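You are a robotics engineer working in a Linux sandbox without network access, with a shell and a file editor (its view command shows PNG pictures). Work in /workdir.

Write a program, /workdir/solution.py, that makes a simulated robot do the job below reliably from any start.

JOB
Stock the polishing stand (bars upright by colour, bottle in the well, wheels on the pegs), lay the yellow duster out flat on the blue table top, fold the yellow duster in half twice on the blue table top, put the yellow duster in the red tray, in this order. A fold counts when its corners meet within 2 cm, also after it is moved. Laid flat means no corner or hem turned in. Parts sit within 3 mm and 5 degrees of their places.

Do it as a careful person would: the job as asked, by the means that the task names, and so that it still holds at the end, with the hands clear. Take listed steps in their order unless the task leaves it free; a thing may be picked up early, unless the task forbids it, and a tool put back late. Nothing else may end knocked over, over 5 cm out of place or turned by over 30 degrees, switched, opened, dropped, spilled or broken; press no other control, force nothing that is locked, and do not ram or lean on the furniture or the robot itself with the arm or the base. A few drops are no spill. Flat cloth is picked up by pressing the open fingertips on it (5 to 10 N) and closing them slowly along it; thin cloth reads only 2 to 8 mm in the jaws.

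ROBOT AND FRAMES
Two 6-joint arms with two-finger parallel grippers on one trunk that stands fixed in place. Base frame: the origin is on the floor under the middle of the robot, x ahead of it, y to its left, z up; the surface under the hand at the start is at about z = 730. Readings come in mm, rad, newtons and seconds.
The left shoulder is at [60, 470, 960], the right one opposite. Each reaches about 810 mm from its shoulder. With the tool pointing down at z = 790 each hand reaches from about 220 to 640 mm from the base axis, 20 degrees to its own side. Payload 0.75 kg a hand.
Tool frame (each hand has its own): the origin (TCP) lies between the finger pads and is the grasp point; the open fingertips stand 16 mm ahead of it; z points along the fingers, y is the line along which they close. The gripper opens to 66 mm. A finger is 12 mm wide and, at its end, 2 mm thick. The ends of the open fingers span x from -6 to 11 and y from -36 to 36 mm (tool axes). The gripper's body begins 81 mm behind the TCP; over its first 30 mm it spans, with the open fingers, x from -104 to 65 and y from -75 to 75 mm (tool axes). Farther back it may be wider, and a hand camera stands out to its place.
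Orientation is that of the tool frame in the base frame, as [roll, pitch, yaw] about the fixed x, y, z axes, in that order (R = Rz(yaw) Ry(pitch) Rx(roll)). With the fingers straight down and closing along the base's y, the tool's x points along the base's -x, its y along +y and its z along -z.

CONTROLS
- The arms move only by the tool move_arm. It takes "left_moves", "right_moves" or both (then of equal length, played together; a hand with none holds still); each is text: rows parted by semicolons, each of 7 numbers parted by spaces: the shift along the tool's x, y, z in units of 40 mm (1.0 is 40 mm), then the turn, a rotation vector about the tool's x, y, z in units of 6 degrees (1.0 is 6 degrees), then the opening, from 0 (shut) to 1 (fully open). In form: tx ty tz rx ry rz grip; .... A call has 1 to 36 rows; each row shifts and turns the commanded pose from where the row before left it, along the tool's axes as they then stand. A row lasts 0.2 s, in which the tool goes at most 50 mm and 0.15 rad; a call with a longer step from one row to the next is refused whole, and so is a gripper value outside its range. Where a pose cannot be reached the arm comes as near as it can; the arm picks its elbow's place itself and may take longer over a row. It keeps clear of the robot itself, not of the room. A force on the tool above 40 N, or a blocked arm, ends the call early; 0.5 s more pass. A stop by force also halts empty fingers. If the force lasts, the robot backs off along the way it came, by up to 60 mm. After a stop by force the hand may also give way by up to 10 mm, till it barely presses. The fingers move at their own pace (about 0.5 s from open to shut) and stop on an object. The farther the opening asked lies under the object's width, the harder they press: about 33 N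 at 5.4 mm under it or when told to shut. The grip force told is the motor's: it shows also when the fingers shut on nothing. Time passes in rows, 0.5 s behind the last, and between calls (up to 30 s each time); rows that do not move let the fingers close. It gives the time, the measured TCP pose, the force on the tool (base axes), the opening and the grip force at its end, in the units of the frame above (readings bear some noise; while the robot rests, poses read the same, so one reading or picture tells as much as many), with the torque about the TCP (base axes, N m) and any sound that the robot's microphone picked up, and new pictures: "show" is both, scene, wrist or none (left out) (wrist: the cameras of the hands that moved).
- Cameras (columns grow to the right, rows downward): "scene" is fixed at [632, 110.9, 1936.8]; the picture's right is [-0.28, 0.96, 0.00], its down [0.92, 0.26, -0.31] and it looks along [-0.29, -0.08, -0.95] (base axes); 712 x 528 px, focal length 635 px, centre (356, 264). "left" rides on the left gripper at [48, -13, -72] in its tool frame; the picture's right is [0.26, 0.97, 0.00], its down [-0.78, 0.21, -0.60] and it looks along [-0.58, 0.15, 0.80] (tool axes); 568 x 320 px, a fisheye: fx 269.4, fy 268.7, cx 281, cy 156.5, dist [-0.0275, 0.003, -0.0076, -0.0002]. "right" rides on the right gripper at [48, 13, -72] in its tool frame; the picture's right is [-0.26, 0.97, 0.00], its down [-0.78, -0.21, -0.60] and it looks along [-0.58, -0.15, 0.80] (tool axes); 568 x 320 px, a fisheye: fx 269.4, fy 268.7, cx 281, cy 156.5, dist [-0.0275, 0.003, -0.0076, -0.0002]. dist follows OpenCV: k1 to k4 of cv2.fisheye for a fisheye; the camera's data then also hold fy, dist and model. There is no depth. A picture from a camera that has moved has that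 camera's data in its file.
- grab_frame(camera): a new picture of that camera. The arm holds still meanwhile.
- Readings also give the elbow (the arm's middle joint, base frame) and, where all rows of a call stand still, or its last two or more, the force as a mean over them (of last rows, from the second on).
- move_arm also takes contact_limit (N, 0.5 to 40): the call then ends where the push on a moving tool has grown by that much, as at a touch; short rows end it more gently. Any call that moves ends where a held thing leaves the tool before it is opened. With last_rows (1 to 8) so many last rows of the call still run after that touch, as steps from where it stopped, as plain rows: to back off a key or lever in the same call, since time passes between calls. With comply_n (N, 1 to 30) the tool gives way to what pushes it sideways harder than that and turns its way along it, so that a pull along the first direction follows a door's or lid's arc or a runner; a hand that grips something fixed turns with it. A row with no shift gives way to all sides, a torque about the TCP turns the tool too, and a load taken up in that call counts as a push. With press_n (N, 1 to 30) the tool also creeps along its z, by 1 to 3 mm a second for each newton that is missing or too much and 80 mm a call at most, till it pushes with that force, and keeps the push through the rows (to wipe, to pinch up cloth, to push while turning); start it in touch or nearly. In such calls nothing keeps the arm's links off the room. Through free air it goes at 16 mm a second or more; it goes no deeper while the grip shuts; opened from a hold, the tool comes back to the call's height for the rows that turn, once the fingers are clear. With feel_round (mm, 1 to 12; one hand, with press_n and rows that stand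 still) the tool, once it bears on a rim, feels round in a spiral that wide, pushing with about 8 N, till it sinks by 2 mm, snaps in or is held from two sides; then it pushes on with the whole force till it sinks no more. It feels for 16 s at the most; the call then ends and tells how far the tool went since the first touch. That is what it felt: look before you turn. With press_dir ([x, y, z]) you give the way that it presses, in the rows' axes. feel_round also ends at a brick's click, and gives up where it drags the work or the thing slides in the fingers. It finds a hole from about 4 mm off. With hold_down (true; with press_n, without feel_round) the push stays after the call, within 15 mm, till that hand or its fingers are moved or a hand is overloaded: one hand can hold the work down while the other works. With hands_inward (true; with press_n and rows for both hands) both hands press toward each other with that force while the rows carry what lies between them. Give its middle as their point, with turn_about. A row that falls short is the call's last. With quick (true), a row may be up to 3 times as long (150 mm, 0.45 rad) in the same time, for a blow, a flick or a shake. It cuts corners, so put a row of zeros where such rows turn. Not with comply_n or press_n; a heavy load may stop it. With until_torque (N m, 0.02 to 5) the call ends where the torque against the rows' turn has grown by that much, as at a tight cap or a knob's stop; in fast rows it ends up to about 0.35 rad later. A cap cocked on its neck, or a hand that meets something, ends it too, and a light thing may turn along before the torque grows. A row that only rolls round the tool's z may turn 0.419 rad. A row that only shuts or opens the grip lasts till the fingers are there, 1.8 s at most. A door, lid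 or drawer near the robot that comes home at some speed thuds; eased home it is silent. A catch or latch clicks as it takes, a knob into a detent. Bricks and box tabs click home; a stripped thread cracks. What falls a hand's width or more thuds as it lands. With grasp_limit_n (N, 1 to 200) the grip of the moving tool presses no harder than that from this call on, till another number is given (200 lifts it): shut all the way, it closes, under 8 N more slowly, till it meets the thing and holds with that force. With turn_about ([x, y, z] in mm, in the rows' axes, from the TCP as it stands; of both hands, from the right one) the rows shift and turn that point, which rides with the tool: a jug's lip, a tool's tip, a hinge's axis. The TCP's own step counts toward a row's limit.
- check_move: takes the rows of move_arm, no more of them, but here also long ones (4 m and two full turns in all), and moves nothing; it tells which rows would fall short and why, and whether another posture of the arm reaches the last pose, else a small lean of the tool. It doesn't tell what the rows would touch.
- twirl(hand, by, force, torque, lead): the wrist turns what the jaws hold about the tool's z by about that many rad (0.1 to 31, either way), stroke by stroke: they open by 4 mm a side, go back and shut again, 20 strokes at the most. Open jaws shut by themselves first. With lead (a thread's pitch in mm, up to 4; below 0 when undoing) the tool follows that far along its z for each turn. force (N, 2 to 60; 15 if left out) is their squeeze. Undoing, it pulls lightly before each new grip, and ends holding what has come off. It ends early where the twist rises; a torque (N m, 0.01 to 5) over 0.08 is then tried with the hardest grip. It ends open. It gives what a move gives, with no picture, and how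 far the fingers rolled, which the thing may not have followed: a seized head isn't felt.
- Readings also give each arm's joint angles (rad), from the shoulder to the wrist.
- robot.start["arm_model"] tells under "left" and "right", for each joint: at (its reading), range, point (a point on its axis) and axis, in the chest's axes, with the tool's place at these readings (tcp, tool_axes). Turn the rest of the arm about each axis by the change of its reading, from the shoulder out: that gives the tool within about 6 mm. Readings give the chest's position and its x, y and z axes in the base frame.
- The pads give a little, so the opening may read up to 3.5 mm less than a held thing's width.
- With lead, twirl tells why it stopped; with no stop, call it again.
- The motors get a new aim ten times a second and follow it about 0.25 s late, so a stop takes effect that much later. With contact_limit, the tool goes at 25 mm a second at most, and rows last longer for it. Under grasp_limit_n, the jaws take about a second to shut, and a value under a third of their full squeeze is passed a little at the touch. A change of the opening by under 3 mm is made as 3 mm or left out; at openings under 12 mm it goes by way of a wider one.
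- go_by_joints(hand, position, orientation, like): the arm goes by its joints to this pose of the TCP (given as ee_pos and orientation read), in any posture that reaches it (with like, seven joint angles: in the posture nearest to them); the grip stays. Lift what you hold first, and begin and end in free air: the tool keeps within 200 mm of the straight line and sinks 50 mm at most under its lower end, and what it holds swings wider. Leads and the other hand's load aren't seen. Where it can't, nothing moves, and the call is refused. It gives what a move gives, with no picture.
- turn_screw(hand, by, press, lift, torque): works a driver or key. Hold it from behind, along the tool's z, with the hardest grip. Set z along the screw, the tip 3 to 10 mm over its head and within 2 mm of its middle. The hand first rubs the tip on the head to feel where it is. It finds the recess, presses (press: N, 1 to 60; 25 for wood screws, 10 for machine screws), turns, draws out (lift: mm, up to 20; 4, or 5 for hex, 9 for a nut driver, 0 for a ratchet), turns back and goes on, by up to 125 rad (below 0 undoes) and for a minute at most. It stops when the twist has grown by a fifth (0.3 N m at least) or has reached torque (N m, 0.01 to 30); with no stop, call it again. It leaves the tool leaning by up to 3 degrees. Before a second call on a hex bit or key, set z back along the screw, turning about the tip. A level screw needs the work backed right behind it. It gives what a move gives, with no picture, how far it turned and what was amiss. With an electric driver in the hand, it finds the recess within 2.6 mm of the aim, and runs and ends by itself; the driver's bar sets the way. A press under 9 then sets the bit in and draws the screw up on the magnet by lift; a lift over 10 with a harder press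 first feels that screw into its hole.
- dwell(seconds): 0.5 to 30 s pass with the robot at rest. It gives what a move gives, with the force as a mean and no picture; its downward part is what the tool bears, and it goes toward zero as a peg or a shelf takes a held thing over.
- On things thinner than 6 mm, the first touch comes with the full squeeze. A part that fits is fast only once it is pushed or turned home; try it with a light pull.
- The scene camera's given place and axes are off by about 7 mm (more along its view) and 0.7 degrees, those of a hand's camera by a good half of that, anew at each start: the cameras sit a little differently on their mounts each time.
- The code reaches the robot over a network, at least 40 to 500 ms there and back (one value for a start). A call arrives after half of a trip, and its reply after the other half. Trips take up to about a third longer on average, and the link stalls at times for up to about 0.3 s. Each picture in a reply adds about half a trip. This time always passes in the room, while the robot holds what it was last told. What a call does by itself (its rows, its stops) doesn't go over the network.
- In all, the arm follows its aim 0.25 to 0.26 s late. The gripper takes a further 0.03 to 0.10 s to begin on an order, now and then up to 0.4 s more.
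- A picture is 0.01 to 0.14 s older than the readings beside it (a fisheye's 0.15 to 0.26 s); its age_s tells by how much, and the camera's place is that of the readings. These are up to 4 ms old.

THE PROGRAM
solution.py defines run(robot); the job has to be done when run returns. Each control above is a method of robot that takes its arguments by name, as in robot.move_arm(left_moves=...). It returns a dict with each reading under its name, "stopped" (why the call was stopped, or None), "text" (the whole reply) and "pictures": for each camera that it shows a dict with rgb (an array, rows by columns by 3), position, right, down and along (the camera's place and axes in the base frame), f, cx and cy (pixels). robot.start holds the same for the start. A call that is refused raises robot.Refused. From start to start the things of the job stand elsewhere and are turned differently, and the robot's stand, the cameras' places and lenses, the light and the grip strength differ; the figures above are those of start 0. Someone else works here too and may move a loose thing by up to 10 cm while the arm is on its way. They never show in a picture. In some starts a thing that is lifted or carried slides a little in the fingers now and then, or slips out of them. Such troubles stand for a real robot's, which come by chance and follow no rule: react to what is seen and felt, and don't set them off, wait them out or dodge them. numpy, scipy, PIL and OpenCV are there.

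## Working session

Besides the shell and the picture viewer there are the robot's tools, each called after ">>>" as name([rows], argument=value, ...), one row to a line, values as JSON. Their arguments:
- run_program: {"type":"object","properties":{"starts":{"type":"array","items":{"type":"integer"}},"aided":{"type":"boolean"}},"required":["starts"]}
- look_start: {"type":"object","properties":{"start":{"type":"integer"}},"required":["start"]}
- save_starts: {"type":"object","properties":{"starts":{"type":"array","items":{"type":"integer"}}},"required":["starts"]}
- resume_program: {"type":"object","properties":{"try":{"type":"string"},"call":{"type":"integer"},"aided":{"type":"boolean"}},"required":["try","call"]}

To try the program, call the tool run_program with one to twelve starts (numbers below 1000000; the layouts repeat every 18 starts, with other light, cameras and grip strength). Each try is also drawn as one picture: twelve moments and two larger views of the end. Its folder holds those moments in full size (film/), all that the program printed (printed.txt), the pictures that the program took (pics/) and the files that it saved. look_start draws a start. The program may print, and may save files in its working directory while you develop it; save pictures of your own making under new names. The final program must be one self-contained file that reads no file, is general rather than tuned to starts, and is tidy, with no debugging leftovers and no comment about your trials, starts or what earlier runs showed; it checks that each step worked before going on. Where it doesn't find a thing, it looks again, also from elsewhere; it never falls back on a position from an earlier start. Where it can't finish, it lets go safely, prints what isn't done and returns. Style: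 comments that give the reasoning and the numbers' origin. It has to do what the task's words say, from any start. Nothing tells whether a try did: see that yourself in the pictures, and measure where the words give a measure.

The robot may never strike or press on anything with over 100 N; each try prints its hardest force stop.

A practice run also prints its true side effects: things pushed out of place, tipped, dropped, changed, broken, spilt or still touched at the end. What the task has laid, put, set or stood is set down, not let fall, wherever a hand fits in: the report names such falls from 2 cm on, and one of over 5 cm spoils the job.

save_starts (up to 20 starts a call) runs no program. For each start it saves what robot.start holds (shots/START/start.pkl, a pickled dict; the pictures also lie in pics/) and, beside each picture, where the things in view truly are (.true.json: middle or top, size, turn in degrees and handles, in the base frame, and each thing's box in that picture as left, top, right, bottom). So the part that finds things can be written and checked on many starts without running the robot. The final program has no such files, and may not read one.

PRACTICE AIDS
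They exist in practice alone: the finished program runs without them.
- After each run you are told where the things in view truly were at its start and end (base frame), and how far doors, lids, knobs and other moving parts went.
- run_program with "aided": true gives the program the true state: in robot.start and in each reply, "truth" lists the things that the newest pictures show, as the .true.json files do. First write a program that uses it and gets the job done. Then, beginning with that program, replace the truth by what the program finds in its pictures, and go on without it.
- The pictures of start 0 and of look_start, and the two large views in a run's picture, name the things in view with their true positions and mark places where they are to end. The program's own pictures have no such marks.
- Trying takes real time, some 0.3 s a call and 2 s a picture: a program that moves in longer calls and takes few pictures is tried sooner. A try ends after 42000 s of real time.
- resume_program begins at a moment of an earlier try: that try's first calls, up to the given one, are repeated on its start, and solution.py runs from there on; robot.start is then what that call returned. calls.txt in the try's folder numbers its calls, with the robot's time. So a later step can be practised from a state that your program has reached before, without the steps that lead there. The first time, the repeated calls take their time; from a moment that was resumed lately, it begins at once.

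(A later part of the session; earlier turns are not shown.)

```bash
cd /workdir; cat dev/sv.py dev/raw.py dev/lg.py dev/t18.py; ls runs; ls runs/029_start2 | head -80; cat shots/0/pics/*scene.true.json | head -60
```

```text
"""python3 dev/sv.py cols res run:num,num|all|tag=a,b ... : top-view crops (scene), true corners marked; tags come from out.txt"""
import sys,re,os; sys.path.insert(0,'/workdir/dev')
from off import *
def topview(v,res=1.2,h=2,marks=True):
    tx,ty=v.d['given']['table'][:2]
    xs=np.arange(190,620,res); ys=np.arange(ty-210,ty+250,res)+float(os.environ.get("DY",0))
    P=np.stack([*np.meshgrid(xs,ys,indexing='ij'),np.full((len(xs),len(ys)),730.+h)],-1)
    px=v.project(P).astype(np.float32)
    im=cv2.remap(v.rgb.astype(np.uint8),px[...,0],px[...,1],cv2.INTER_CUBIC)
    if marks:
        for t in v.truth or []:
            if t['name']=='yellow duster':
                for k,c in enumerate(t['own_corners']):
                    q=v.lift(v.project(np.array(c)),h); u=(int((q[1]-ys[0])/res),int((q[0]-xs[0])/res))
                    cv2.circle(im,u,2,(255,0,255),-1); cv2.putText(im,'%d:%d'%(k,c[2]-730),(u[0]+4,u[1]-3),0,.35,(255,0,255),1)
    return im
if __name__=='__main__':
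    ims=[];labels=[]
    for a in sys.argv[3:]:
        run,nums=a.split(':')
        for d in sorted(glob.glob('/workdir/runs/%s'%run) or glob.glob('/workdir/runs/%s*'%run)):
            if nums.startswith('tag='):
                ns=[int(l[1:].split()[0]) for l in open(d+'/out.txt') if re.search(r'\] (%s)\S* CLOTH'%nums[4:].replace(',','|'),l)]
                have=[int(f[-7:-4]) for f in glob.glob(d+'/v*.pkl')]
                fs=[d+'/v%03d.pkl'%max(h for h in have if h<=n) for n in ns]
            else: fs=sorted(glob.glob(d+'/v*.pkl')) if nums=='all' else [d+'/v%03d.pkl'%int(n) for n in nums.split(',')]
            for f in fs:
                v=load(f); labels.append(d.split('start')[-1]+' '+f[-7:-4]); res=float(sys.argv[2])
                ims.append(topview(v,res) if v.name=='scene' else cv2.resize(img(v),None,fx=460/res/568,fy=460/res/568,interpolation=cv2.INTER_AREA))
    show(ims,int(sys.argv[1]),1,labels)
"""python3 dev/raw.py cols scale run:nums : raw pictures (scene cropped round the cloth)"""
import sys; sys.path.insert(0,'/workdir/dev')
from off import *
ims=[];labels=[]
for a in sys.argv[3:]:
    run,nums=a.split(':'); d=glob.glob('/workdir/runs/%s*'%run)[0]
    fs=sorted(glob.glob(d+'/v*.pkl')) if nums=='all' else [d+'/v%03d.pkl'%int(n) for n in nums.split(',')]
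    for f in fs:
        v=load(f); labels.append(run+' '+f[-7:-4]); im=img(v)
        for t in v.truth or []:
            if t['name']=='yellow duster':
                for k,c in enumerate(t['own_corners']):
                    u=v.project(np.array(c)); dots(im,u,r=2); cv2.putText(im,str(k),(int(u[0])+4,int(u[1])-3),0,.4,(255,0,255),1)
        if v.name=='scene':
            tx,ty=v.d['given']['table'][:2]; u=v.project(np.array([380,ty,800.])).astype(int)
            x0=int(np.clip(u[0]-190,0,712-380)); y0=int(np.clip(u[1]-107,0,528-214)); im=cv2.resize(im[y0:y0+214,x0:x0+380],(568,320),interpolation=cv2.INTER_CUBIC)
        ims.append(im)
show(ims,int(sys.argv[1]),float(sys.argv[2]),labels)
"""python3 dev/lg.py run [pattern] : compact cloth log"""
import sys,glob,re
for d in sorted(glob.glob('/workdir/runs/%s*'%sys.argv[1])):
    L=open(d+'/out.txt').read().split('\n'); k=[i for i,l in enumerate(L) if 'STOCKED' in l]
    print('==',d.split('/')[-1])
    for l in L[(k[0] if k else 0):]:
        if len(sys.argv)>2 and not re.search(sys.argv[2],l): continue
        l=re.sub(r'^\[(\d+) \S+ \S+\]',r'\1',l); l=re.sub(r'(\d)\.0(?=[,\]])',r'\1',l).replace(', ',',').replace('CLOTH ','')
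        l=re.sub(r'(\d\d\.)\d+',lambda m:m.group(1)[:-1],l); l=re.sub(r' +',' ',l)
        print(l[:int(sys.argv[3]) if len(sys.argv)>3 else 150])
from off import *
import re
def legs(c,corner,tol=6):
    out=[]
    first=np.argmin(norm(c.outline-corner.point))
    for side in (1,-1):
        idx=(first+side*np.arange(160))%len(c.outline); run=c.outline[idx]-corner.point; L=0
        for k in range(len(run)-1,10,-1):
            way=unit(run[k])
            if np.abs(cross(run[:k],way)).max()<tol and way@corner.legs[side<0]>np.cos(15*DEG): L=norm(run[k]); break
        out.append(int(L))
    return out
if __name__=='__main__':
  ims=[];labels=[]
  for d in sorted(glob.glob('/workdir/runs/029*')):
    L=open(d+'/out.txt').read().split('\n'); res=[]
    ns=[int(l[1:].split()[0]) for l in L if '] trailed' in l]; first=[int(l[1:].split()[0]) for l in L if 'SPREAD?' in l][0]
    for n in [first]+ns:
        v=load(d+'/v%03d.pkl'%n); c=cloth_in(v)
        if not c: continue
        T=np.array([t for t in v.truth if t['name']=='yellow duster'][0]['own_corners'])
        ks=[k for k in c.corners() if k.doubt<3.3]
        s=' '.join('%s%d/%d(%.1f)'%('T' if min(norm(T-at(k.point,2)))<14 else 'f',*legs(c,k),k.doubt) for k in ks)
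        res.append(s or '-')
    print(d[-7:],' | '.join(res))
002_start1
003_start0
004_start0
005_start0
005_start11
005_start17
005_start5
006_start11
006_start5
007_start0
008_start0
009_start0
009_start17
010_start0
011_start0
011_start1
011_start2
012_start14
012_start17
012_start3
012_start5
012_start7
012_start8
013_start0
013_start1
013_start3
013_start7
014_start0
015_start3
016_start0
017_start3
018_start0
019_start12
019_start17
019_start2
019_start4
019_start6
019_start9
020_start4
021_start4
022_start4
023_start4
024_start4
025_start4
026_start4
027_start4
028_start4
029_start0
029_start12
029_start2
029_start3
029_start7
029_start8
calls.txt
ck204.pkl
ck205.pkl
ck255.pkl
ck272.pkl
ck296.pkl
ck320.pkl
ck340.pkl
ck426.pkl
film
film.png
out.txt
pics
printed.txt
solution.py
v002.pkl
v004.pkl
v006.pkl
v008.pkl
v010.pkl
v012.pkl
v015.pkl
v017.pkl
v019.pkl
v021.pkl
v023.pkl
v025.pkl
v027.pkl
v028.pkl
v030.pkl
v032.pkl
v038.pkl
v050.pkl
v051.pkl
v053.pkl
v055.pkl
v061.pkl
v072.pkl
v073.pkl
v075.pkl
v077.pkl
v083.pkl
v094.pkl
v095.pkl
v097.pkl
v099.pkl
v105.pkl
v115.pkl
v116.pkl
v118.pkl
v120.pkl
v122.pkl
v128.pkl
v138.pkl
v139.pkl
v141.pkl
v143.pkl
v149.pkl
v160.pkl
v161.pkl
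v163.pkl
v165.pkl
v171.pkl
v181.pkl
v182.pkl
v184.pkl
v186.pkl
v192.pkl
v203.pkl
v205.pkl
v213.pkl
v215.pkl
v226.pkl
v228.pkl
v233.pkl
v243.pkl
v245.pkl
v250.pkl
v255.pkl
v272.pkl
{"time_s": 0.0, "things": [{"name": "compound bar", "centre": [380.0, -221.0, 766.0], "size": [34.0, 22.0, 72.0], "yaw": -118.0, "tilt": 0, "foot_top_z": [730.0, 802.0], "box": [208, 274, 235, 302]}, {"name": "compound bar", "centre": [386.0, -277.0, 766.0], "size": [34.0, 22.0, 72.0], "yaw": 44.0, "tilt": 0, "foot_top_z": [730.0, 802.0], "box": [180, 268, 206, 298]}, {"name": "compound bar", "centre": [316.0, 28.0, 766.0], "size": [34.0, 22.0, 72.0], "yaw": 109.0, "tilt": 0, "foot_top_z": [730.0, 802.0], "box": [347, 281, 366, 302]}, {"name": "felt wheel", "centre": [332.0, -69.0, 739.0], "size": [50.0, 50.0, 18.0], "yaw": 58.0, "tilt": 0, "foot_top_z": [730.0, 748.0], "box": [293, 276, 319, 303]}, {"name": "felt wheel", "centre": [305.0, -216.0, 739.0], "size": [50.0, 50.0, 18.0], "yaw": 76.0, "tilt": 0, "foot_top_z": [730.0, 748.0], "box": [226, 245, 253, 271]}, {"name": "felt wheel", "centre": [303.0, -331.0, 739.0], "size": [50.0, 50.0, 18.0], "yaw": 110.0, "tilt": 0, "foot_top_z": [730.0, 748.0], "box": [172, 229, 199, 254]}, {"name": "polish bottle", "centre": [433.0, -381.0, 770.0], "size": [32.0, 32.0, 80.0], "yaw": -48.0, "tilt": 0, "foot_top_z": [730.0, 810.0], "box": [121, 280, 148, 304]}, {"name": "yellow duster", "centre": [505.0, 97.0, 750.0], "corners": [[442.0, 60.0, 760.0], [508.0, -37.0, 733.0], [595.0, 180.0, 740.0], [557.0, 225.0, 731.0]], "top_z": 799.0, "own_corners": [[527.0, 59.0, 731.0], [508.0, -37.0, 733.0], [458.0, 104.0, 799.0], [561.0, 197.0, 731.0]], "lies_open": 0.3, "box": [295, 359, 425, 461]}, {"name": "blue table top", "top": [493.0, 80.0, 730.0], "size": [980.0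, 465.0], "yaw": 90.0}, {"name": "red tray", "top": [450.0, 375.0, 734.0], "size": [200.0, 200.0], "yaw": 90.0}, {"name": "red tray", "centre": [450.0, 375.0, 742.0], "size": [210.0, 210.0, 25.0], "yaw": -90.0, "tilt": 0, "foot_top_z": [730.0, 755.0], "box": [449, 343, 584, 485]}]}
```

```bash
cd /workdir; python3 dev/sv.py 6 1.6 "029:tag=SPREAD" ; python3 -c "
from PIL import Image; print(Image.open('v/a.png').size)"; python3 dev/lg.py 029 'SPREAD|DID|LOST|RECT' 170 | head -120
```

```text
(1728, 1883)
== 029_start0
178 SPREAD? [[527,59,1],[508,-37,3],[458,104,69],[561,197,1]] sides [98,164,155,142] top 69 open 0.30
178 RECT [156. 229.] 66 158 [2.1,2,2.5,3,18,11] []
271 DID O
276 SPREAD? [[440,37,1],[528,219,1],[511,131,3],[441,-27,1]] sides [202,90,173,64] top 38 open 0.27
276 RECT [103 247] 41 149 [10,11,8.1,9.1,5.7,7.4] []
354 LOST OO ['open_up','pinch','check_hold']
362 SPREAD? [[386,45,1],[471,235,1],[680,68,1],[528,8,5]] sides [208,268,163,147] top 40 open 0.50
362 RECT [203 217] 59 206 [5.5,0.9,0.6,3.7] [(246,False)]
446 LOST OOO ['take_across']
447 SPREAD? [[275,-25,6],[442,135,1],[430,185,7],[422,128,9]] sides [231,52,58,212] top 29 open 0.40
447 RECT [157 284] 100 182 [8.4,1.3,4.3,6.9] []
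452 LOST OOOO ['take_across','take_any','pinch','check_hold']
454 SPREAD? [[274,-24,5],[442,138,1],[428,191,6],[422,131,10]] sides [233,55,60,214] top 28 open 0.40
454 RECT [256 179. ] 102 183 [8.1,2.6,4.9,4.9,6.5] []
603 DID OOOOO
608 SPREAD? [[507,259,21],[439,2,12],[509,-27,2],[504,133,15]] sides [266,76,161,126] top 42 open 0.32
608 RECT [120 274. ] 49 162 [2,10,8.2,8] []
714 DID OOOOOO
719 SPREAD? [[516,129,17],[497,234,1],[424,29,2],[527,-9,16]] sides [108,218,111,138] top 41 open 0.28
719 RECT [108. 244] 56 150 [1.4,5.2,4.6,5.8] []
797 DID OOOOOOO
== 029_start12
180 SPREAD? [[463,10,1],[443,-96,3],[366,31,16],[494,161,1]] sides [108,149,183,154] top 41 open 0.28
180 RECT [107. 260] 51 153 [1.8,5.5,4.1,6] []
227 LOST O ['open_up','sweep_out','hoist','carry','check_hold']
235 SPREAD? [[367,-56,1],[311,-55,19],[350,-1,1],[181,-111,1]] sides [59,69,202,194] top 64 open 0.24
235 RECT [100 196] 37 139 [4.9,3.8,8.3,6.6] []
254 LOST OO ['take_across','take_any','pinch','check_hold']
258 SPREAD? [[391,200,4],[390,93,43],[391,186,1],[313,77,1]] sides [114,102,134,146] top 69 open 0.20
258 RECT [ 94 177] 20 127 [6.1,3.6,3,3.2,11,15] []
302 DID OOO
307 SPREAD? [[470,55,10],[519,-39,23],[351,-72,1],[473,187,1]] sides [107,173,286,132] top 43 open 0.58
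307 RECT [178 287] 35 225 [0.8,1.9,2.9,1.9,3.7] [(287,True),(287,True)]
324 DID OOOL
327 SPREAD? [[534,183,15],[513,-83,1],[257,-111,3],[265,170,1]] sides [267,258,281,270] top 15 open 0.95
327 RECT [291. 293] 32 289 [1.6,0.7,3.5,3.5] [(275,False),(273,False),(245,False),(245,False)]
346 DID OOOLS
351 SPREAD? [[473,106,3],[485,-81,9],[304,-98,1],[376,180,1]] sides [187,182,287,122] top 31 open 0.69
351 RECT [219 293] 59 245 [0.8,1.8,2.3,4.7] [(293,True),(293,True)]
368 DID OOOLSL
371 SPREAD? [[536,178,12],[522,-93,1],[254,-114,2],[260,172,1]] sides [272,269,286,276] top 16 open 0.96
371 RECT [290 294] 24 289 [1.9,1.2,3.1,3.5] [(295,True),(275,False),(272,False),(255,False),(252,False)]
390 DID OOOLSLS
== 029_start2
205 SPREAD? [[507,137,1],[481,27,24],[413,162,29],[507,285,1]] sides [115,151,157,148] top 46 open 0.32
205 RECT [115 262] 44 164 [3.1,2.1,5.4,4.3,5.8,6.8] []
250 DID O
255 SPREAD? [[486,242,11],[496,26,2],[362,-28,1],[385,254,20]] sides [216,144,284,102] top 39 open 0.65
255 RECT [205 292] 52 237 [1.6,0.4,4.6,5.4,5.6] [(273,False)]
265 LOST O ['pinch','check_hold']
272 SPREAD? [[470,248,6],[489,30,2],[356,-19,1],[383,253,23]] sides [219,142,274,89] top 38 open 0.64
272 RECT [204. 292] 51 236 [1.4,1.4,4.5,4.6] [(264,False)]
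291 DID OS
296 SPREAD? [[376,240,1],[397,-17,9],[497,82,4],[561,225,1]] sides [258,141,157,186] top 40 open 0.63
296 RECT [206 283] 60 231 [1.2,2.8,6.1,4.8] [(245,False)]
315 DID OSS
320 SPREAD? [[471,221,5],[505,23,4],[360,-68,1],[360,218,17]] sides [201,171,286,112] top 42 open 0.56
320 RECT [182 289] 62 221 [0.9,0.9,6.3,2.3] [(286,True),(286,True)]
337 DID OSSL
340 SPREAD? [[519,289,5],[521,-3,14],[261,-15,1],[235,267,18]] sides [292,261,284,285] top 18 open 0.96
340 RECT [287 293] 19 288 [3.6,0.5,1.8,3.6] [(284,True),(284,True),(287,False),(268,False)]
425 LOST OSSLO ['take_across']
426 SPREAD? [[338,98,1],[405,125,14],[352,183,20],[351,278,8]] sides [73,79,96,181] top 56 open 0.31
426 RECT [162 206] 48 162 [8.5,1.9,4.1,2.9,9] []
530 DID OSSLOO
== 029_start3
217 SPREAD? [[549,229,1],[515,124,3],[478,260,34],[602,371,1]] sides [110,144,170,152] top 45 open 0.30
217 RECT [124 220] 54 157 [5.9,1.9,10,3.4] []
296 LOST O ['open_up','pinch','check_hold']
302 SPREAD? [[464,166,1],[633,135,54],[489,342,3],[351,318,7]] sides [180,257,140,189] top 54 open 0.46
302 RECT [190 234] 81 200 [5.3,0.6,0.8,4] []
393 DID OO
398 SPREAD? [[576,157,1],[452,338,1],[574,322,11],[514,134,7]] sides [219,123,197,66] top 43 open 0.27
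398 RECT [ 81 227] 22 149 [5.1,4.1,3.3,5.6,6.3] []
514 DID OOO
519 SPREAD? [[480,147,6],[593,352,1],[533,297,1],[546,127,14]] sides [234,81,171,69] top 41 open 0.28
519 RECT [100 260] 34 153 [5.7,5,3.2,5.9,4.7] []
566 LOST OOOO ['take_across','take_any','pinch','check_hold']
570 SPREAD? [[449,381,39],[316,220,1],[337,98,5],[490,323,15]] sides [212,124,272,75] top 48 open 0.36
570 RECT [125 285] 64 173 [3.5,4.2,3.8,4.4] []
676 LOST OOOOO ['open_up','sweep_out','hoist','carry','check_hold']
684 SPREAD? [[379,231,1],[236,80,-13],[295,143,25],[239,106,-16]] sides [208,94,79,188] top 37 open 0.22
684 RECT [213 100] 41 133 [14,3.5,3.7] []
769 LOST OOOOOO ['take_across']
770 SPREAD? [[433,128,1],[449,213,1],[407,419,10],[386,339,17]] sides [86,210,83,217] top 44 open 0.37
770 RECT [129. 268] 44 175 [5.2,1.3,3.6,10,19] []
854 LOST OOOOOOO ['take_across']
== 029_start7
335 SPREAD? [[445,62,1],[417,-46,3],[407,166,36],[493,189,1]] sides [112,215,96,136] top 50 open 0.31
335 RECT [206 182] 98 160 [1.3,2,1.3,19,3.8,3.9] []
420 LOST O ['take_across']
421 SPREAD? [[304,92,1],[355,249,19],[280,247,1],[402,16,1]] sides [166,77,261,124] top 46 open 0.31
421 RECT [106 243] 29 161 [3.9,5,4.6,2.2] []
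505 LOST OO ['take_across']
506 SPREAD? [[238,120,1],[245,-33,1],[345,107,8],[305,206,19]] sides [153,172,107,110] top 46 open 0.33
506 RECT [120 269] 57 164 [5.8,4.5,9.9,8.8] []
557 LOST OOO ['open_up','sweep_out','hoist','carry']
566 SPREAD? [[289,25,2],[477,162,5],[563,14,1],[454,-12,14]] sides [233,171,113,170] top 45 open 0.42
566 RECT [219 185] 67 187 [6.6,4.6,1.4,6.8,3.3] []
673 DID OOOO
678 SPREAD? [[452,32,20],[377,1,1],[477,269,3],[493,136,2]] sides [83,286,134,113] top 40 open 0.46
678 RECT [160 291] 85 196 [1.5,1,5.1,4.1] [(291,True),(291,True)]
711 LOST OOOOO ['take_across','take_any','pinch','check_hold']
715 SPREAD? [[314,154,1],[373,-6,26],[297,58,2],[319,205,14]] sides [172,102,149,53] top 43 open 0.33
715 RECT [131 245] 52 168 [5.1,12,4.1,4.1] []
748 LOST OOOOOO ['take_across','take_any','pinch','check_hold']
752 SPREAD? [[275,-55,1],[329,170,1],[380,211,8],[249,102,2]] sides [231,66,171,159] top 48 open 0.32
752 RECT [103. 278.] 38 162 [4.9,1.2,5.6,3.9,6.6,4.2] []
785 LOST OOOOOOO ['take_across','take_any','pinch','check_hold']
== 029_start8
210 SPREAD? [[466,164,1],[401,98,40],[427,219,30],[536,281,1]] sides [101,124,129,136] top 50 open 0.31
210 RECT [198 181. ] 94 160 [1.6,2.5,5,3,3] []
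272 LOST O ['take_across','take_any','pinch','check_hold']
276 SPREAD? [[383,140,9],[469,272,38],[360,243,3],[398,152,1]] sides [160,118,99,21] top 43 open 0.35
276 RECT [145 215] 44 170 [3.1,2.1,8.4,3.8,2.3,13,7.5] []
360 LOST OO ['take_across']
361 SPREAD? [[426,277,23],[340,239,33],[417,70,14],[309,214,2]] sides [95,187,180,135] top 40 open 0.37
361 RECT [121 273] 51 174 [3.2,1.5,2.4] [(271,False)]
452 LOST OOO ['open_up','pinch','check_hold']
```

View /workdir/v/a.png

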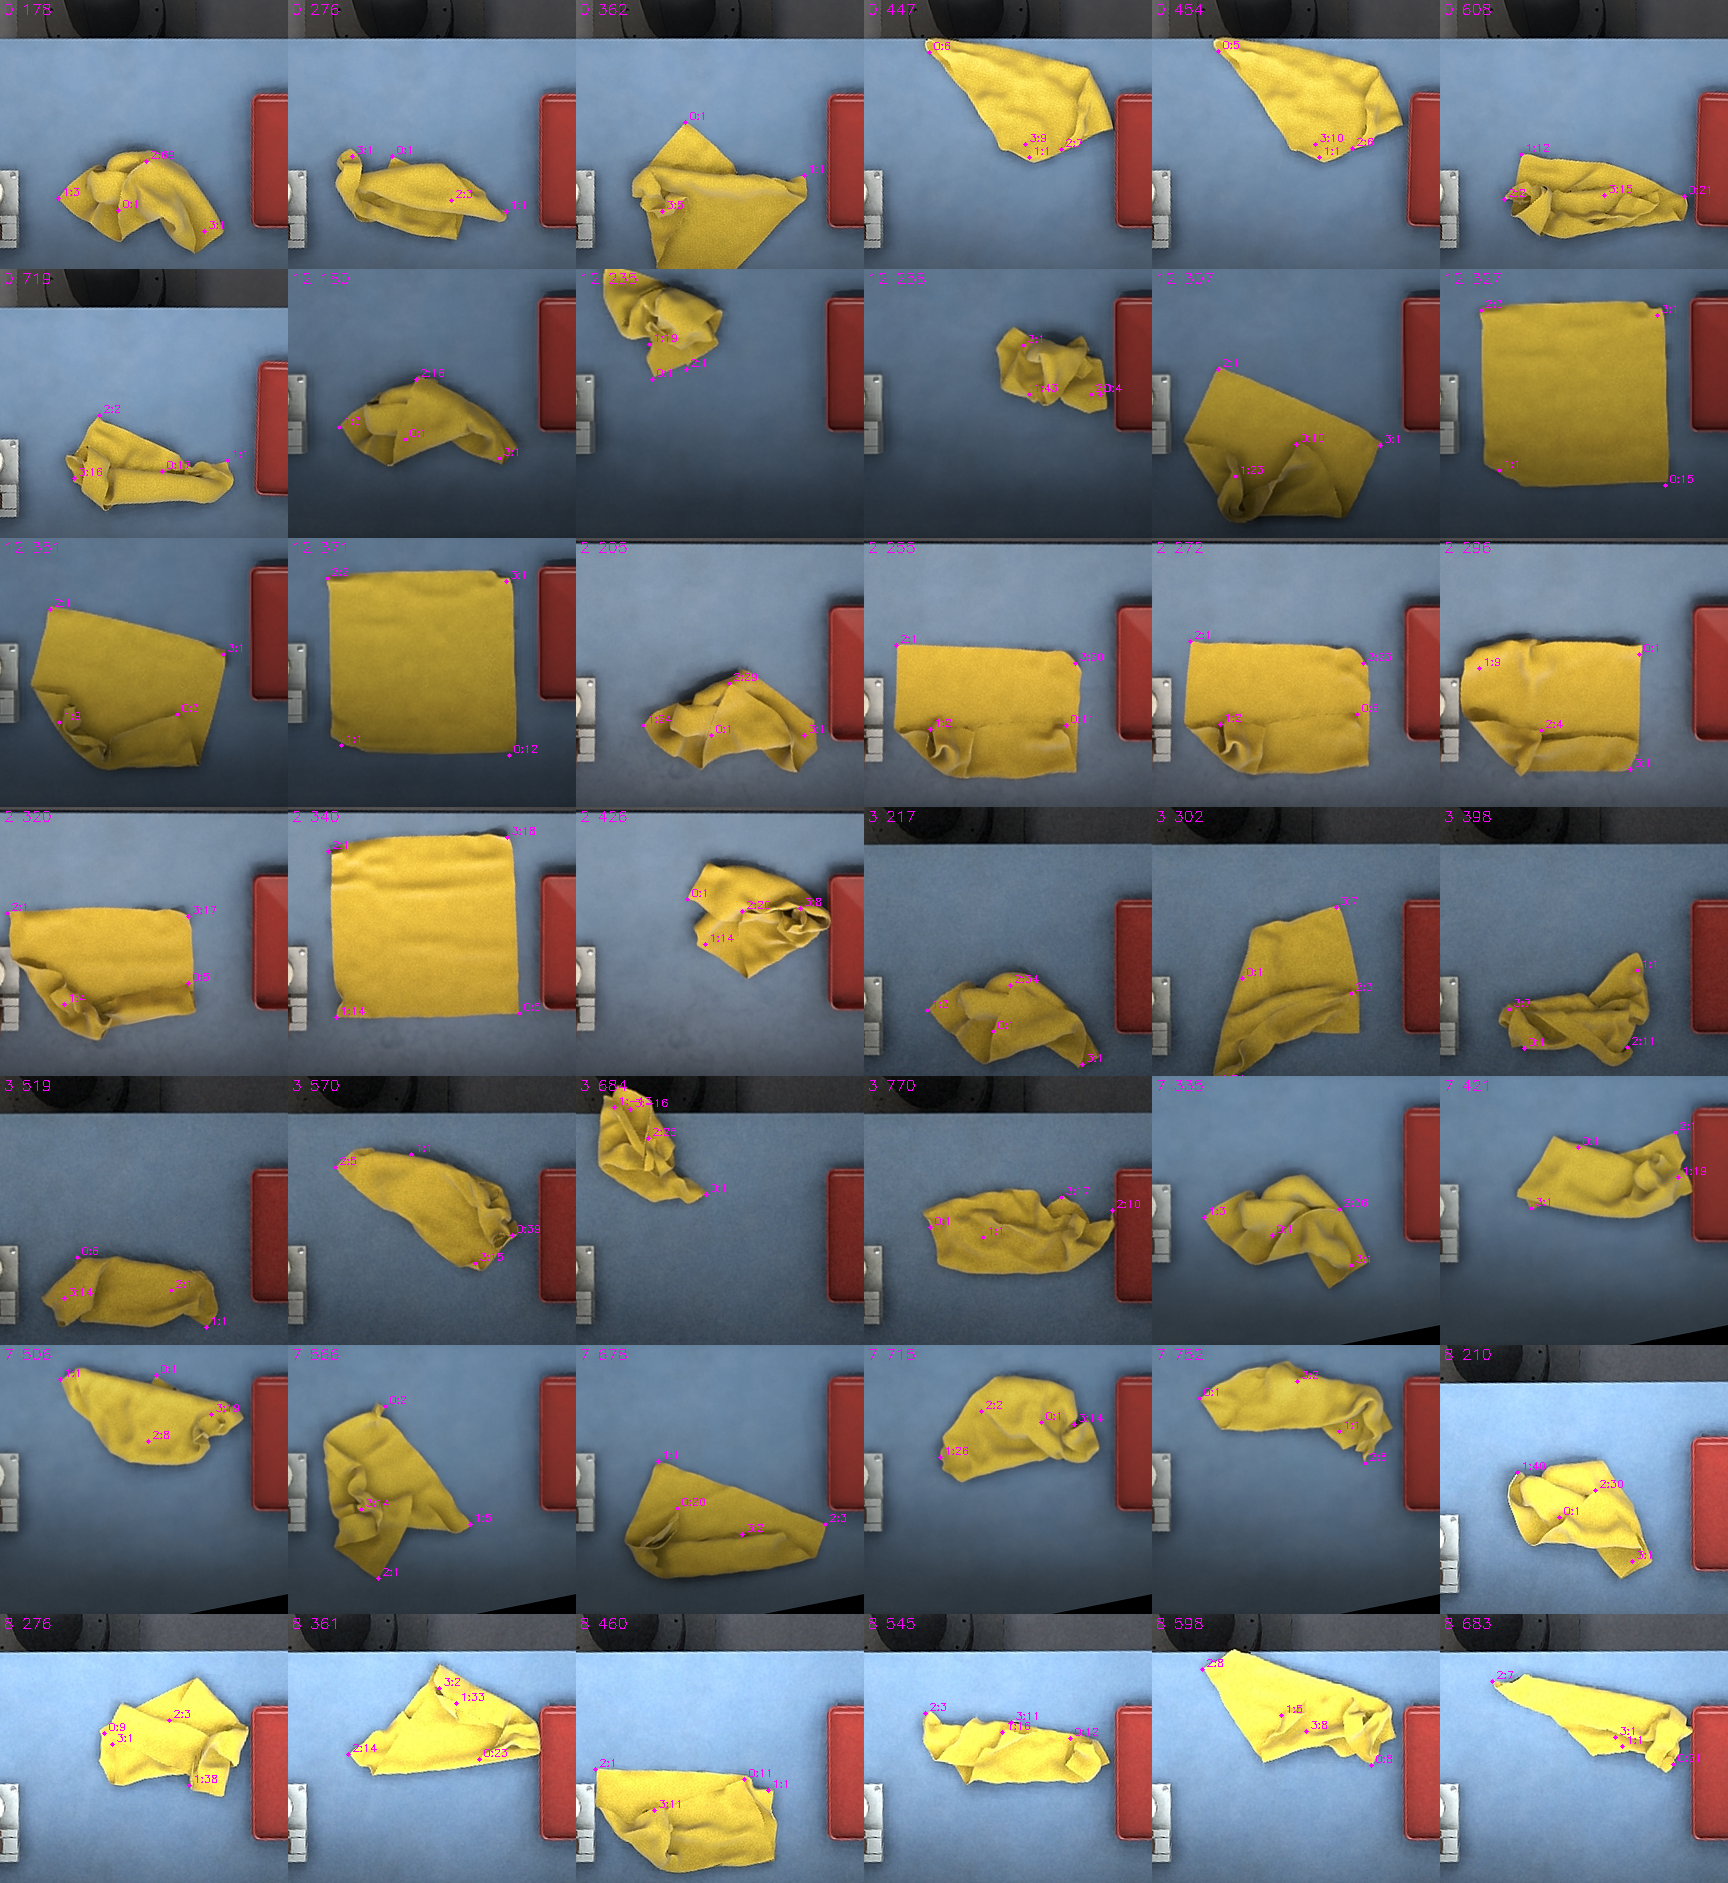

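```bash
cd /workdir; cat dev/off.py; cat src/20_vision.py | sed -n 1,140p; nproc; grep -h "sheet\|laid\|run " runs/029_start12/out.txt runs/029_start2/out.txt runs/028_start4/out.txt | grep -v tent | cut -c1-170 | tail -60
```

```text
from lib import *
import lib,pickle,glob,sys
sys.path.insert(0,'/workdir')
from mont import mont
np.set_printoptions(suppress=True,precision=1,linewidth=220)
def load(f):
    d=pickle.load(open(f,'rb'));L=d['lens']
    pic=dict(rgb=d['rgb'],f=L['focal'][0],fy=L['focal'][1],cx=L['centre'][0],cy=L['centre'][1],dist=L['dist'])
    v=View(pic,Pose(d['p'],d['R']));v.clear=np.unpackbits(d['clear'])[:v.clear.size].reshape(v.clear.shape)>0;v.reference=d['ref'];v.d=d;v.name=d['name'];v.truth=d['truth']
    v.hands={k:Pose(p,R) for k,(p,R,w) in d['hands'].items()}
    return v
def img(v,s=1): return cv2.resize(v.rgb.astype(np.uint8),None,fx=s,fy=s,interpolation=cv2.INTER_CUBIC)
def dots(im,px,s=1,c=(255,0,255),r=1):
    for u in np.atleast_2d(px):
        if abs(u).max()<5000: cv2.circle(im,tuple(((u+.5)*s-.5).round().astype(int).tolist()),r,c,-1)
    return im
def show(ims,cols=2,s=1,labels=None,out='/workdir/v/a.png'): mont(ims,cols,s,out,labels)
# ---------------------------------------------------------------- cameras and edge fitting

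class Lens:
    """Maps between a camera's own frame and its pixels (pinhole, or OpenCV's fisheye)."""

    def __init__(self, picture):
        self.focal = np.array([picture["f"], picture.get("fy", picture["f"])])
        self.centre = np.array([picture["cx"], picture["cy"]], float)
        self.dist = picture.get("dist")

    def stretch(self, angle):
        return np.polyval([*self.dist[::-1], 1.0], angle * angle)

    def pixels(self, X):
        if self.dist is None:
            return X[..., :2] / X[..., 2:] * self.focal + self.centre
        radius = np.hypot(X[..., 0], X[..., 1]) + 1e-9
        angle = np.minimum(np.arctan2(radius, X[..., 2]), 1.4)      # the model turns back beyond 80 degrees
        return X[..., :2] * (angle * self.stretch(angle) / radius)[..., None] * self.focal + self.centre

    def rays(self, pixels):
        m = (np.asarray(pixels, float) - self.centre) / self.focal
        if self.dist is None:
            return unit(np.concatenate([m, np.ones_like(m[..., :1])], -1))
        radius = norm(m) + 1e-9
        angle = radius
        for _ in range(6):
            angle = radius / self.stretch(angle)
        return np.concatenate([m * (np.sin(angle) / radius)[..., None], np.cos(angle)[..., None]], -1)


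def given_pose(picture):
    axes = np.array([picture["right"], picture["down"], picture["along"]], float).T
    return Pose(picture["position"], Rotation.from_matrix(axes).as_matrix())


class View:
    """A picture with its camera's pose; `clear` marks the pixels that nothing of the robot covers."""

    def __init__(self, picture, pose):
        self.picture, self.rgb = picture, np.asarray(picture["rgb"], np.float32)
        self.lens, self.pose = Lens(picture), pose
        self.clear = np.ones(self.rgb.shape[:2], bool)
        self.blurred = {}
        smooth = cv2.GaussianBlur(self.rgb, (0, 0), 0.7)
        logs = np.log(smooth + 4)
        self.light = smooth.mean(2)
        self.chroma = np.dstack([logs[..., 0] - logs[..., 1], logs[..., 2] - logs[..., 1]])

    def project(self, points, pose=None):
        pose = pose or self.pose
        return self.lens.pixels((np.asarray(points, float) - pose.p) @ pose.R)

    def lift(self, pixels, height):
        """The points `height` over the table that show at these pixels."""
        rays = self.lens.rays(pixels) @ self.pose.R.T
        return self.pose.p + rays * (TABLE_Z + height - self.pose.p[2]) / np.minimum(rays[..., 2:], -1e-3)

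    def spots(self, height=0.0):
        """The same for every pixel of the picture."""
        return self.lift(np.indices(self.clear.shape)[::-1].transpose(1, 2, 0), height)

    def colours(self, pixels, blur=0.6):
        if blur not in self.blurred:
            self.blurred[blur] = cv2.GaussianBlur(self.rgb, (0, 0), blur)
        where = [pixels[..., 1], pixels[..., 0]]
        return np.stack([map_coordinates(self.blurred[blur][..., k], where, order=1, mode="nearest")
                         for k in range(3)], -1)

    def shows(self, pixels, border=3):
        rows, columns = self.clear.shape
        x, y = np.rint(pixels[..., 0]).astype(int), np.rint(pixels[..., 1]).astype(int)
        inside = (x >= border) & (x < columns - border) & (y >= border) & (y < rows - border)
        return inside & self.clear[y.clip(0, rows - 1), x.clip(0, columns - 1)]

    def silhouette(self, points):
        """Mask of the convex body that the points span."""
        mask = np.zeros(self.clear.shape, np.uint8)
        pixels = np.clip(self.project(points), -2000, 2000)
        cv2.fillConvexPoly(mask, cv2.convexHull(np.rint(pixels * 8).astype(np.int32)), 1, shift=3)
        return mask > 0

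    def cover(self, points, margin=2):
        self.clear = self.clear & ~grown(self.silhouette(points), margin)

    def table_chroma(self, region):
        """The blue top is the commonest bluish thing in a region of the table: take that colour."""
        chroma = self.chroma[region & self.clear]
        bluish = chroma[:, 1] - chroma[:, 0]
        low, high = np.percentile(bluish, (60, 92))
        return np.median(chroma[(bluish >= low) & (bluish <= high)], 0)

    def painted(self, colour):
        """Mask of one colour. Its limits lie between the clusters of log(R/G) and log(B/G), taken
        against the blue top's own, which cancels the light's and the camera's cast."""
        u, v = (self.chroma - self.reference).transpose(2, 0, 1)
        if colour == "blue":
            mask = (v - u > 0.24) & (u < -0.1)
        elif colour == "green":
            mask = (u < -0.15) & (v < -0.3)
        elif colour == "brown":
            mask = (u > 0.42) & (u < 0.8) & (v < -0.55 * u) & (v > -1.25 * u)
        elif colour == "red":
            mask = (u > 0.65) & (v > -0.55 * u)
        elif colour == "yellow":
            mask = (v < -0.55) & (u > 0.1) & (v < -1.5 * u)
        else:
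            mask = (np.hypot(u - 0.19, v + 0.22) < 0.16)        # grey or white
        return mask & (self.light > 22) & self.clear


def grown(mask, pixels):
    """A mask widened by so many pixels, or narrowed if the number is negative."""
    disc = cv2.getStructuringElement(cv2.MORPH_ELLIPSE, (2 * abs(pixels) + 1,) * 2)
    return (cv2.dilate if pixels > 0 else cv2.erode)(mask.astype(np.uint8), disc) > 0


def blobs(mask, least):
    """Connected pieces of a mask with at least so many pixels, largest first."""
    count, labels, stats, _ = cv2.connectedComponentsWithStats(mask.astype(np.uint8))
    order = sorted(range(1, count), key=lambda k: -stats[k, cv2.CC_STAT_AREA])
    return [labels == k for k in order if stats[k, cv2.CC_STAT_AREA] >= least]


def mask_pixels(mask):
    return np.argwhere(mask)[:, ::-1].astype(float)


# An edge model is an array with one row per sample: point, direction across the edge, direction
# along it, and the mix of R, G, B that rises across it (all zero: any change of colour will do).
RED, GREEN, BLUE = (1, 0, 0), (0, 1, 0), (0, 0, 1)
BLUISH, LIGHT, ANY = (-1.5, 0, 1.5), (0.4, 0.4, 0.4), (0, 0, 0)


def edge_line(a, b, across, mix, step=4.0):
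    a, b = np.array(a, float), np.array(b, float)
    count = max(2, int(norm(b - a) / step))
    parts = (np.arange(count) + 1.0) / (count + 1)
    return np.c_[a + parts[:, None] * (b - a), np.tile([*across, *unit(b - a), *mix], (count, 1))]

2
[216 423s 979w] laid CLOTH [[546, 17, 5], [520, -122, 75], [506, -9, 1], [520, 168, 81]] sides [158, 136, 195, 171] top 112.00 open 0.18
[280 600s 1351w] laid CLOTH [[456, 44, 4], [504, -89, 97], [443, 24, 1], [508, 177, 85]] sides [169, 160, 186, 164] top 117.00 open 0.28
[297 642s 1449w] laid CLOTH [[505, 103, 99], [531, -79, 121], [367, -61, 1], [426, 218, 1]] sides [185, 204, 285, 170] top 148.00 open 0.51
[320 704s 1569w] sheet CLOTH [[638, 151, 6], [573, -100, 46], [607, -89, 258], [606, 159, 269]] sides [262, 215, 248, 265] top 285.00 open 0.13
[320 704s 1569w] run 324.62 250.67
[322 711s 1586w] laid CLOTH [[534, 182, 15], [514, -83, 1], [270, -106, 1], [277, 169, 17]] sides [266, 245, 276, 257] top 29.00 open 0.90
[342 766s 1684w] laid CLOTH [[502, 131, 125], [483, -83, 119], [318, -99, 1], [350, 185, 1]] sides [215, 203, 286, 203] top 136.00 open 0.64
[364 827s 1809w] sheet CLOTH [[634, 159, 4], [597, -110, 28], [603, -104, 264], [604, 160, 268]] sides [273, 236, 264, 266] top 284.00 open 0.14
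[364 827s 1809w] run 324.62 252.96
[366 835s 1828w] laid CLOTH [[536, 179, 11], [522, -93, 1], [277, -114, 14], [278, 168, 18]] sides [273, 246, 282, 258] top 30.00 open 0.90
[386 893s 1940w] laid CLOTH [[507, 165, 117], [515, -75, 110], [332, -135, 1], [306, 153, 1]] sides [240, 221, 289, 232] top 129.00 open 0.68
    raise Failed("the duster is not laid out flat")
<run_path>.Failed: the duster is not laid out flat
[228 460s 928w] laid CLOTH [[360, 123, 3], [514, -38, 86], [438, 144, 1], [488, 316, 59]] sides [238, 215, 188, 238] top 107.00 open 0.38
[245 507s 1088w] laid CLOTH [[484, 240, 117], [497, 11, 110], [379, -23, 1], [366, 258, 20]] sides [229, 164, 282, 154] top 133.00 open 0.57
[287 619s 1276w] laid CLOTH [[329, 247, 1], [404, -8, 8], [490, 27, 117], [483, 251, 141]] sides [266, 143, 225, 208] top 141.00 open 0.55
[311 688s 1433w] laid CLOTH [[472, 228, 93], [478, 22, 108], [374, -59, 3], [346, 223, 17]] sides [207, 169, 284, 147] top 136.00 open 0.53
[333 751s 1544w] sheet CLOTH [[640, 255, 12], [623, -12, 48], [623, -3, 270], [604, 256, 295]] sides [270, 222, 261, 285] top 295.00 open 0.15
[333 751s 1544w] run 348.00 247.23
[335 759s 1564w] laid CLOTH [[520, 289, 4], [521, -3, 14], [279, -10, 11], [270, 254, 45]] sides [292, 242, 266, 256] top 45.00 open 0.90
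[476 1179s 2525w] laid CLOTH [[503, 246, 114], [585, 127, 20], [492, -29, 117], [523, 148, 11]] sides [172, 206, 209, 144] top 122.00 open 0.22
[493 1226s 2676w] laid CLOTH [[529, 328, 107], [547, 173, 8], [490, -34, 110], [505, 153, 14]] sides [185, 238, 211, 200] top 127.00 open 0.18
[510 1268s 2793w] laid CLOTH [[513, 333, 100], [530, 138, 10], [491, -45, 104], [469, 128, 12]] sides [215, 209, 197, 227] top 110.00 open 0.20
[526 1312s 2907w] laid CLOTH [[434, 174, 2], [565, 185, 4], [482, 57, 124], [461, 159, 6]] sides [131, 194, 157, 31] top 140.00 open 0.19
    raise Failed("the duster is not laid out flat")
<run_path>.Failed: the duster is not laid out flat
[231 476s 147w] sheet CLOTH [[666, -25, 12], [629, -7, 243], [627, 258, 252], [648, 255, 21]] sides [235, 265, 232, 281] top 279.00 open 0.13
[233 483s 192w] laid CLOTH [[535, -43, 7], [273, -23, 19], [282, 261, 7], [544, 248, 1]] sides [263, 284, 262, 291] top 31.00 open 0.89
[249 534s 370w] sheet CLOTH [[667, -11, 3], [633, -15, 257], [625, 259, 249], [646, 271, 19]] sides [256, 274, 231, 283] top 277.00 open 0.14
[251 542s 413w] laid CLOTH [[541, -36, 7], [287, -30, 21], [279, 261, 5], [543, 257, 1]] sides [254, 292, 264, 293] top 34.00 open 0.91
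[267 583s 564w] sheet CLOTH [[662, -42, 7], [637, -10, 252], [633, 255, 271], [645, 223, 1]] sides [248, 266, 272, 266] top 275.00 open 0.15
[269 591s 606w] laid CLOTH [[548, -49, 18], [289, -23, 20], [294, 253, 28], [575, 230, 1]] sides [260, 276, 283, 281] top 35.00 open 0.95
[285 640s 765w] sheet CLOTH [[667, -34, 31], [627, 15, 244], [625, 229, 255], [639, 251, 20]] sides [222, 214, 236, 287] top 278.00 open 0.14
[287 648s 804w] laid CLOTH [[533, -59, 17], [271, -4, 22], [278, 232, 15], [566, 230, 1]] sides [268, 236, 288, 291] top 38.00 open 0.92
[303 689s 964w] sheet CLOTH [[655, -8, 10], [641, -2, 240], [639, 264, 260], [590, 258, 25]] sides [231, 267, 240, 274] top 277.00 open 0.11
[305 697s 1008w] laid CLOTH [[538, -28, 7], [290, -21, 7], [292, 265, 18], [541, 266, 1]] sides [248, 286, 250, 294] top 28.00 open 0.88
[321 746s 1258w] sheet CLOTH [[658, -41, 41], [648, -4, 226], [633, 266, 268], [630, 241, 9]] sides [189, 274, 260, 285] top 274.00 open 0.10
[323 754s 1301w] laid CLOTH [[499, -59, 17], [285, -15, 1], [293, 261, 26], [543, 227, 1]] sides [219, 277, 254, 290] top 33.00 open 0.85
```

```bash
cd /workdir; cat > dev/t19.py <<'E'
from off import *
from t18 import legs
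import re
def feats(c,k):
    v=c.view
    def L(p,blur=0.5): return np.log(v.colours(v.project(np.concatenate([p,np.full(p.shape[:-1]+(1,),732.)],-1)),blur)[...,:2].mean(-1)+4)
    g=np.array([(a,b) for a in range(5,50,3) for b in range(5,50,3) if a+b<62],float)
    l=L(k.point+g@np.array(k.legs)); A=np.c_[g,np.ones(len(g))]; fit=np.linalg.lstsq(A,l,rcond=None)[0]
    rough=np.std(l); rough2=np.std(l-A@fit)
    sh=[];ed=[]
    for j in (0,1):
        u=k.legs[j]; n=left_of(u)*np.sign(cross(u,k.legs[1-j]))
        P=np.array([c.nearest(k.point+s*u) for s in range(10,56,3)])
        sh.append((L(P-5*n)-L(P-20*n)).mean()); ed.append((L(P+4.5*n)-L(P+14*n)).mean())
    return rough,rough2,min(sh),max(np.abs(ed))
rows=[];ims=[]
seen=set()
for f in sorted(glob.glob('/workdir/runs/01[3-9]*/v*.pkl')+glob.glob('/workdir/runs/02[4-9]*/v*.pkl')):
    if int(f[-7:-4])<170: continue
    v=load(f)
    if v.name!='scene' or not v.truth: continue
    T=[t for t in v.truth if t['name']=='yellow duster']
    if not T or T[0]['top_z']>730+135 or T[0].get('lies_open',0)>0.8: continue
    T=np.array(T[0]['own_corners'])
    if min(w for _,_,w in v.d['hands'].values())<16 and T[:,2].max()>900: continue
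    key=tuple((T/3).round().ravel())
    if key in seen: continue
    seen.add(key)
    c=cloth_in(v)
    if not c: continue
    for k in c.corners():
        if k.doubt<4.5:
            d=min(norm(v.lift(v.project(T),2)[:,:2]-k.point))
            rows.append((d,k.doubt,k.angle/DEG,k.bow,*legs(c,k),*feats(c,k)))
R=np.array(rows); np.save('/tmp/R.npy',R); t=R[:,0]<10; f=R[:,0]>16
print(len(R),t.sum(),f.sum())
for j,n in enumerate('d doubt angle bow l1 l2 rough rough2 shade edge'.split()):
    print(n,*[np.array2string(np.percentile(R[m,j],(5,25,50,75,95)),precision=3) for m in (t,f)])
E
cd dev; time python3 t19.py
```

```text
614 219 363
d [1.269 2.705 4.434 5.897 8.719] [ 23.386  43.053  63.735  83.233 110.971]
doubt [0.506 0.944 1.876 3.165 4.246] [1.084 2.174 3.119 3.906 4.395]
angle [ 68.864  83.518  89.566  93.938 108.884] [ 75.002  90.931 102.723 114.471 126.378]
bow [0.805 1.324 2.155 3.465 6.242] [0.834 1.441 2.3   3.878 5.717]
l1 [ 43.9  64.5 103.  138.5 235.1] [ 44.3  68.5  97.  134.  213.3]
l2 [ 44.   66.5  98.  164.5 272.1] [ 40.2  66.5  91.  129.5 192. ]
rough [0.019 0.035 0.054 0.08  0.159] [0.034 0.065 0.095 0.136 0.223]
rough2 [0.013 0.026 0.041 0.065 0.137] [0.027 0.054 0.08  0.116 0.187]
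shade [-0.29  -0.179 -0.118 -0.076 -0.022] [-0.474 -0.281 -0.184 -0.132 -0.078]
edge [0.006 0.022 0.043 0.074 0.174] [0.015 0.038 0.072 0.11  0.192]
real	0m20.322s
user	0m16.702s
sys	0m1.691s
```

```bash
cd /workdir; cat > dev/t20.py <<'E'
import numpy as np
from scipy.optimize import minimize
R=np.load('/tmp/R.npy'); m=(R[:,0]<10)|(R[:,0]>16); R=R[m]; y=(R[:,0]<10)*1.
for name,F in dict(doubt=R[:,[1]],ang=np.c_[np.maximum(R[:,2]-90,0)/10,np.maximum(90-R[:,2],0)/10,R[:,3]],
  r=np.c_[np.maximum(R[:,2]-90,0)/10,np.maximum(90-R[:,2],0)/10,R[:,3],np.log(R[:,7])],
  rs=np.c_[np.maximum(R[:,2]-90,0)/10,np.maximum(90-R[:,2],0)/10,R[:,3],np.log(R[:,7]),R[:,8]*10],
  all=np.c_[np.maximum(R[:,2]-90,0)/10,np.maximum(90-R[:,2],0)/10,R[:,3],np.log(R[:,7]),np.log(R[:,6]),R[:,8]*10,R[:,9]*10,np.log(R[:,4:6].max(1)+1)]).items():
    A=np.c_[F,np.ones(len(F))]
    w=minimize(lambda w:np.sum(np.logaddexp(0,A@w)-y*(A@w))+.1*w@w,np.zeros(A.shape[1])).x; s=A@w
    auc=(s[y==1][:,None]>s[y==0]).mean()
    print(name,w.round(2),'auc %.3f'%auc,[(th,int((s>th).sum()),round(y[s>th].mean(),2)) for th in (-1,0,1,2) if (s>th).any()])
E
python3 dev/t20.py; python3 - <<'E'
import re,glob,numpy as np
for d in sorted(glob.glob('/workdir/runs/029*')):
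    L=open(d+'/out.txt').read().split('\n'); T=None; out=[]
    for l in L:
        m=re.search(r'CLOTH (\[\[.*?\]\])',l)
        if m: T=np.array(eval(m.group(1)))
        m=re.search(r'pressed (\w+) \[(.*?)\]',l)
        if m: p=np.array(m.group(2).split(),float)
        if 'pinched' in l and T is not None:
            dd=np.linalg.norm(T[:,:2]-p[:2],axis=1); k=dd.argmin()
            out.append('%d/%s'%(dd[k],l.split()[-1][:3]))
    print(d[-7:],' '.join(out))
E
```

```text
doubt [-0.64  1.12] auc 0.702 [(-1, 375, np.float64(0.46)), (0, 159, np.float64(0.64))]
ang [-1.23 -0.05 -0.21  1.04] auc 0.799 [(-1, 362, np.float64(0.52)), (0, 229, np.float64(0.65))]
r [-1.02  0.17  0.09 -1.6  -4.56] auc 0.858 [(-1, 321, np.float64(0.59)), (0, 207, np.float64(0.72)), (1, 96, np.float64(0.89)), (2, 31, np.float64(0.94))]
rs [-0.87  0.35  0.14 -1.51  0.55 -3.65] auc 0.867 [(-1, 305, np.float64(0.62)), (0, 202, np.float64(0.76)), (1, 110, np.float64(0.89)), (2, 40, np.float64(0.95))]
all [-0.87  0.35  0.14 -1.25 -0.32  0.56  0.   -0.06 -3.44] auc 0.868 [(-1, 309, np.float64(0.62)), (0, 203, np.float64(0.76)), (1, 112, np.float64(0.88)), (2, 40, np.float64(0.95))]
_start0 4/2.9 74/4.2 16/3.4 43/3.7 23/2.9 26/8.8 81/3.8 27/3.4 27/3.0 29/3.2 32/3.2 30/0.0 26/1.8 78/3.8 10/3.0 29/1.9 9/2.6 25/3.4 77/17. 71/2.1 22/2.7 85/2.2 20/3.4 42/1.9 20/2.6 30/6.6 40/2.2 115/2.2 17/2.6 22/4.6 8/4.6 62/4.5 28/1.9 36/2.7 27/2.2 20/1.9 28/1.9 17/8.3 25/4.3 28/2.1 5/7.8
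start12 21/2.7 30/3.1 27/3.6 43/1.3 83/5.7 16/0.0 16/4.8 16/5.0 38/2.1 17/3.6 13/2.7 17/2.5 44/2.9 14/3.4 15/2.5 16/2.5 16/2.7
_start2 47/2.5 28/3.1 27/3.7 24/2.2 19/0.0 25/2.8 23/2.2 17/2.8 37/3.4 15/3.7 23/4.0 82/2.5 27/4.0 40/1.2 68/2.8 84/2.8 34/8.4 24/7.1 20/4.0 41/3.7 34/1.9 28/3.1 47/1.9 44/4.0
_start3 26/2.9 34/2.7 33/2.7 69/3.6 27/3.2 24/16. 46/2.0 42/2.7 16/3.2 16/3.5 21/2.8 63/2.9 23/7.6 33/3.2 30/4.2 32/3.4 1/5.0 39/2.1 52/3.5 38/4.3 15/2.7 27/4.8 42/3.8 26/0.0 20/2.9 75/3.6 29/1.7 59/2.7 29/2.4 54/2.7 25/2.2 45/1.3 17/2.5 11/3.4 29/2.2 46/2.1 68/5.0 85/4.2 23/2.8 23/3.4 28/3.6 52/6.7 27/8.0 57/2.0
_start7 38/4.5 16/4.9 24/2.7 70/2.5 22/3.2 72/2.3 36/3.8 48/3.6 23/1.7 84/4.9 32/3.6 25/4.4 24/4.9 22/8.8 22/4.2 30/4.4 26/5.5 20/3.0 69/3.2 21/5.5 16/2.6 95/2.5 83/4.9 24/2.6 19/2.9 21/0.0 45/4.9 25/3.1 80/0.0 26/2.1 49/6.5 27/0.0
_start8 5/3.1 25/1.9 13/4.7 71/2.2 42/0.0 59/6.2 27/4.0 61/1.9 37/4.3 30/3.7 30/2.5 14/3.1 46/7.8 19/4.0 25/3.1 11/4.7 83/2.2 57/0.0 28/3.7 31/4.7 29/2.5 30/3.7 33/1.9 22/2.8 49/2.5 23/2.5 29/1.9 64/5.3 27/2.2 6/2.5 34/2.8 28/3.7 30/2.8 31/3.4 22/7.1 25/10. 29/4.3 31/3.4 29/4.0 32/3.7
```

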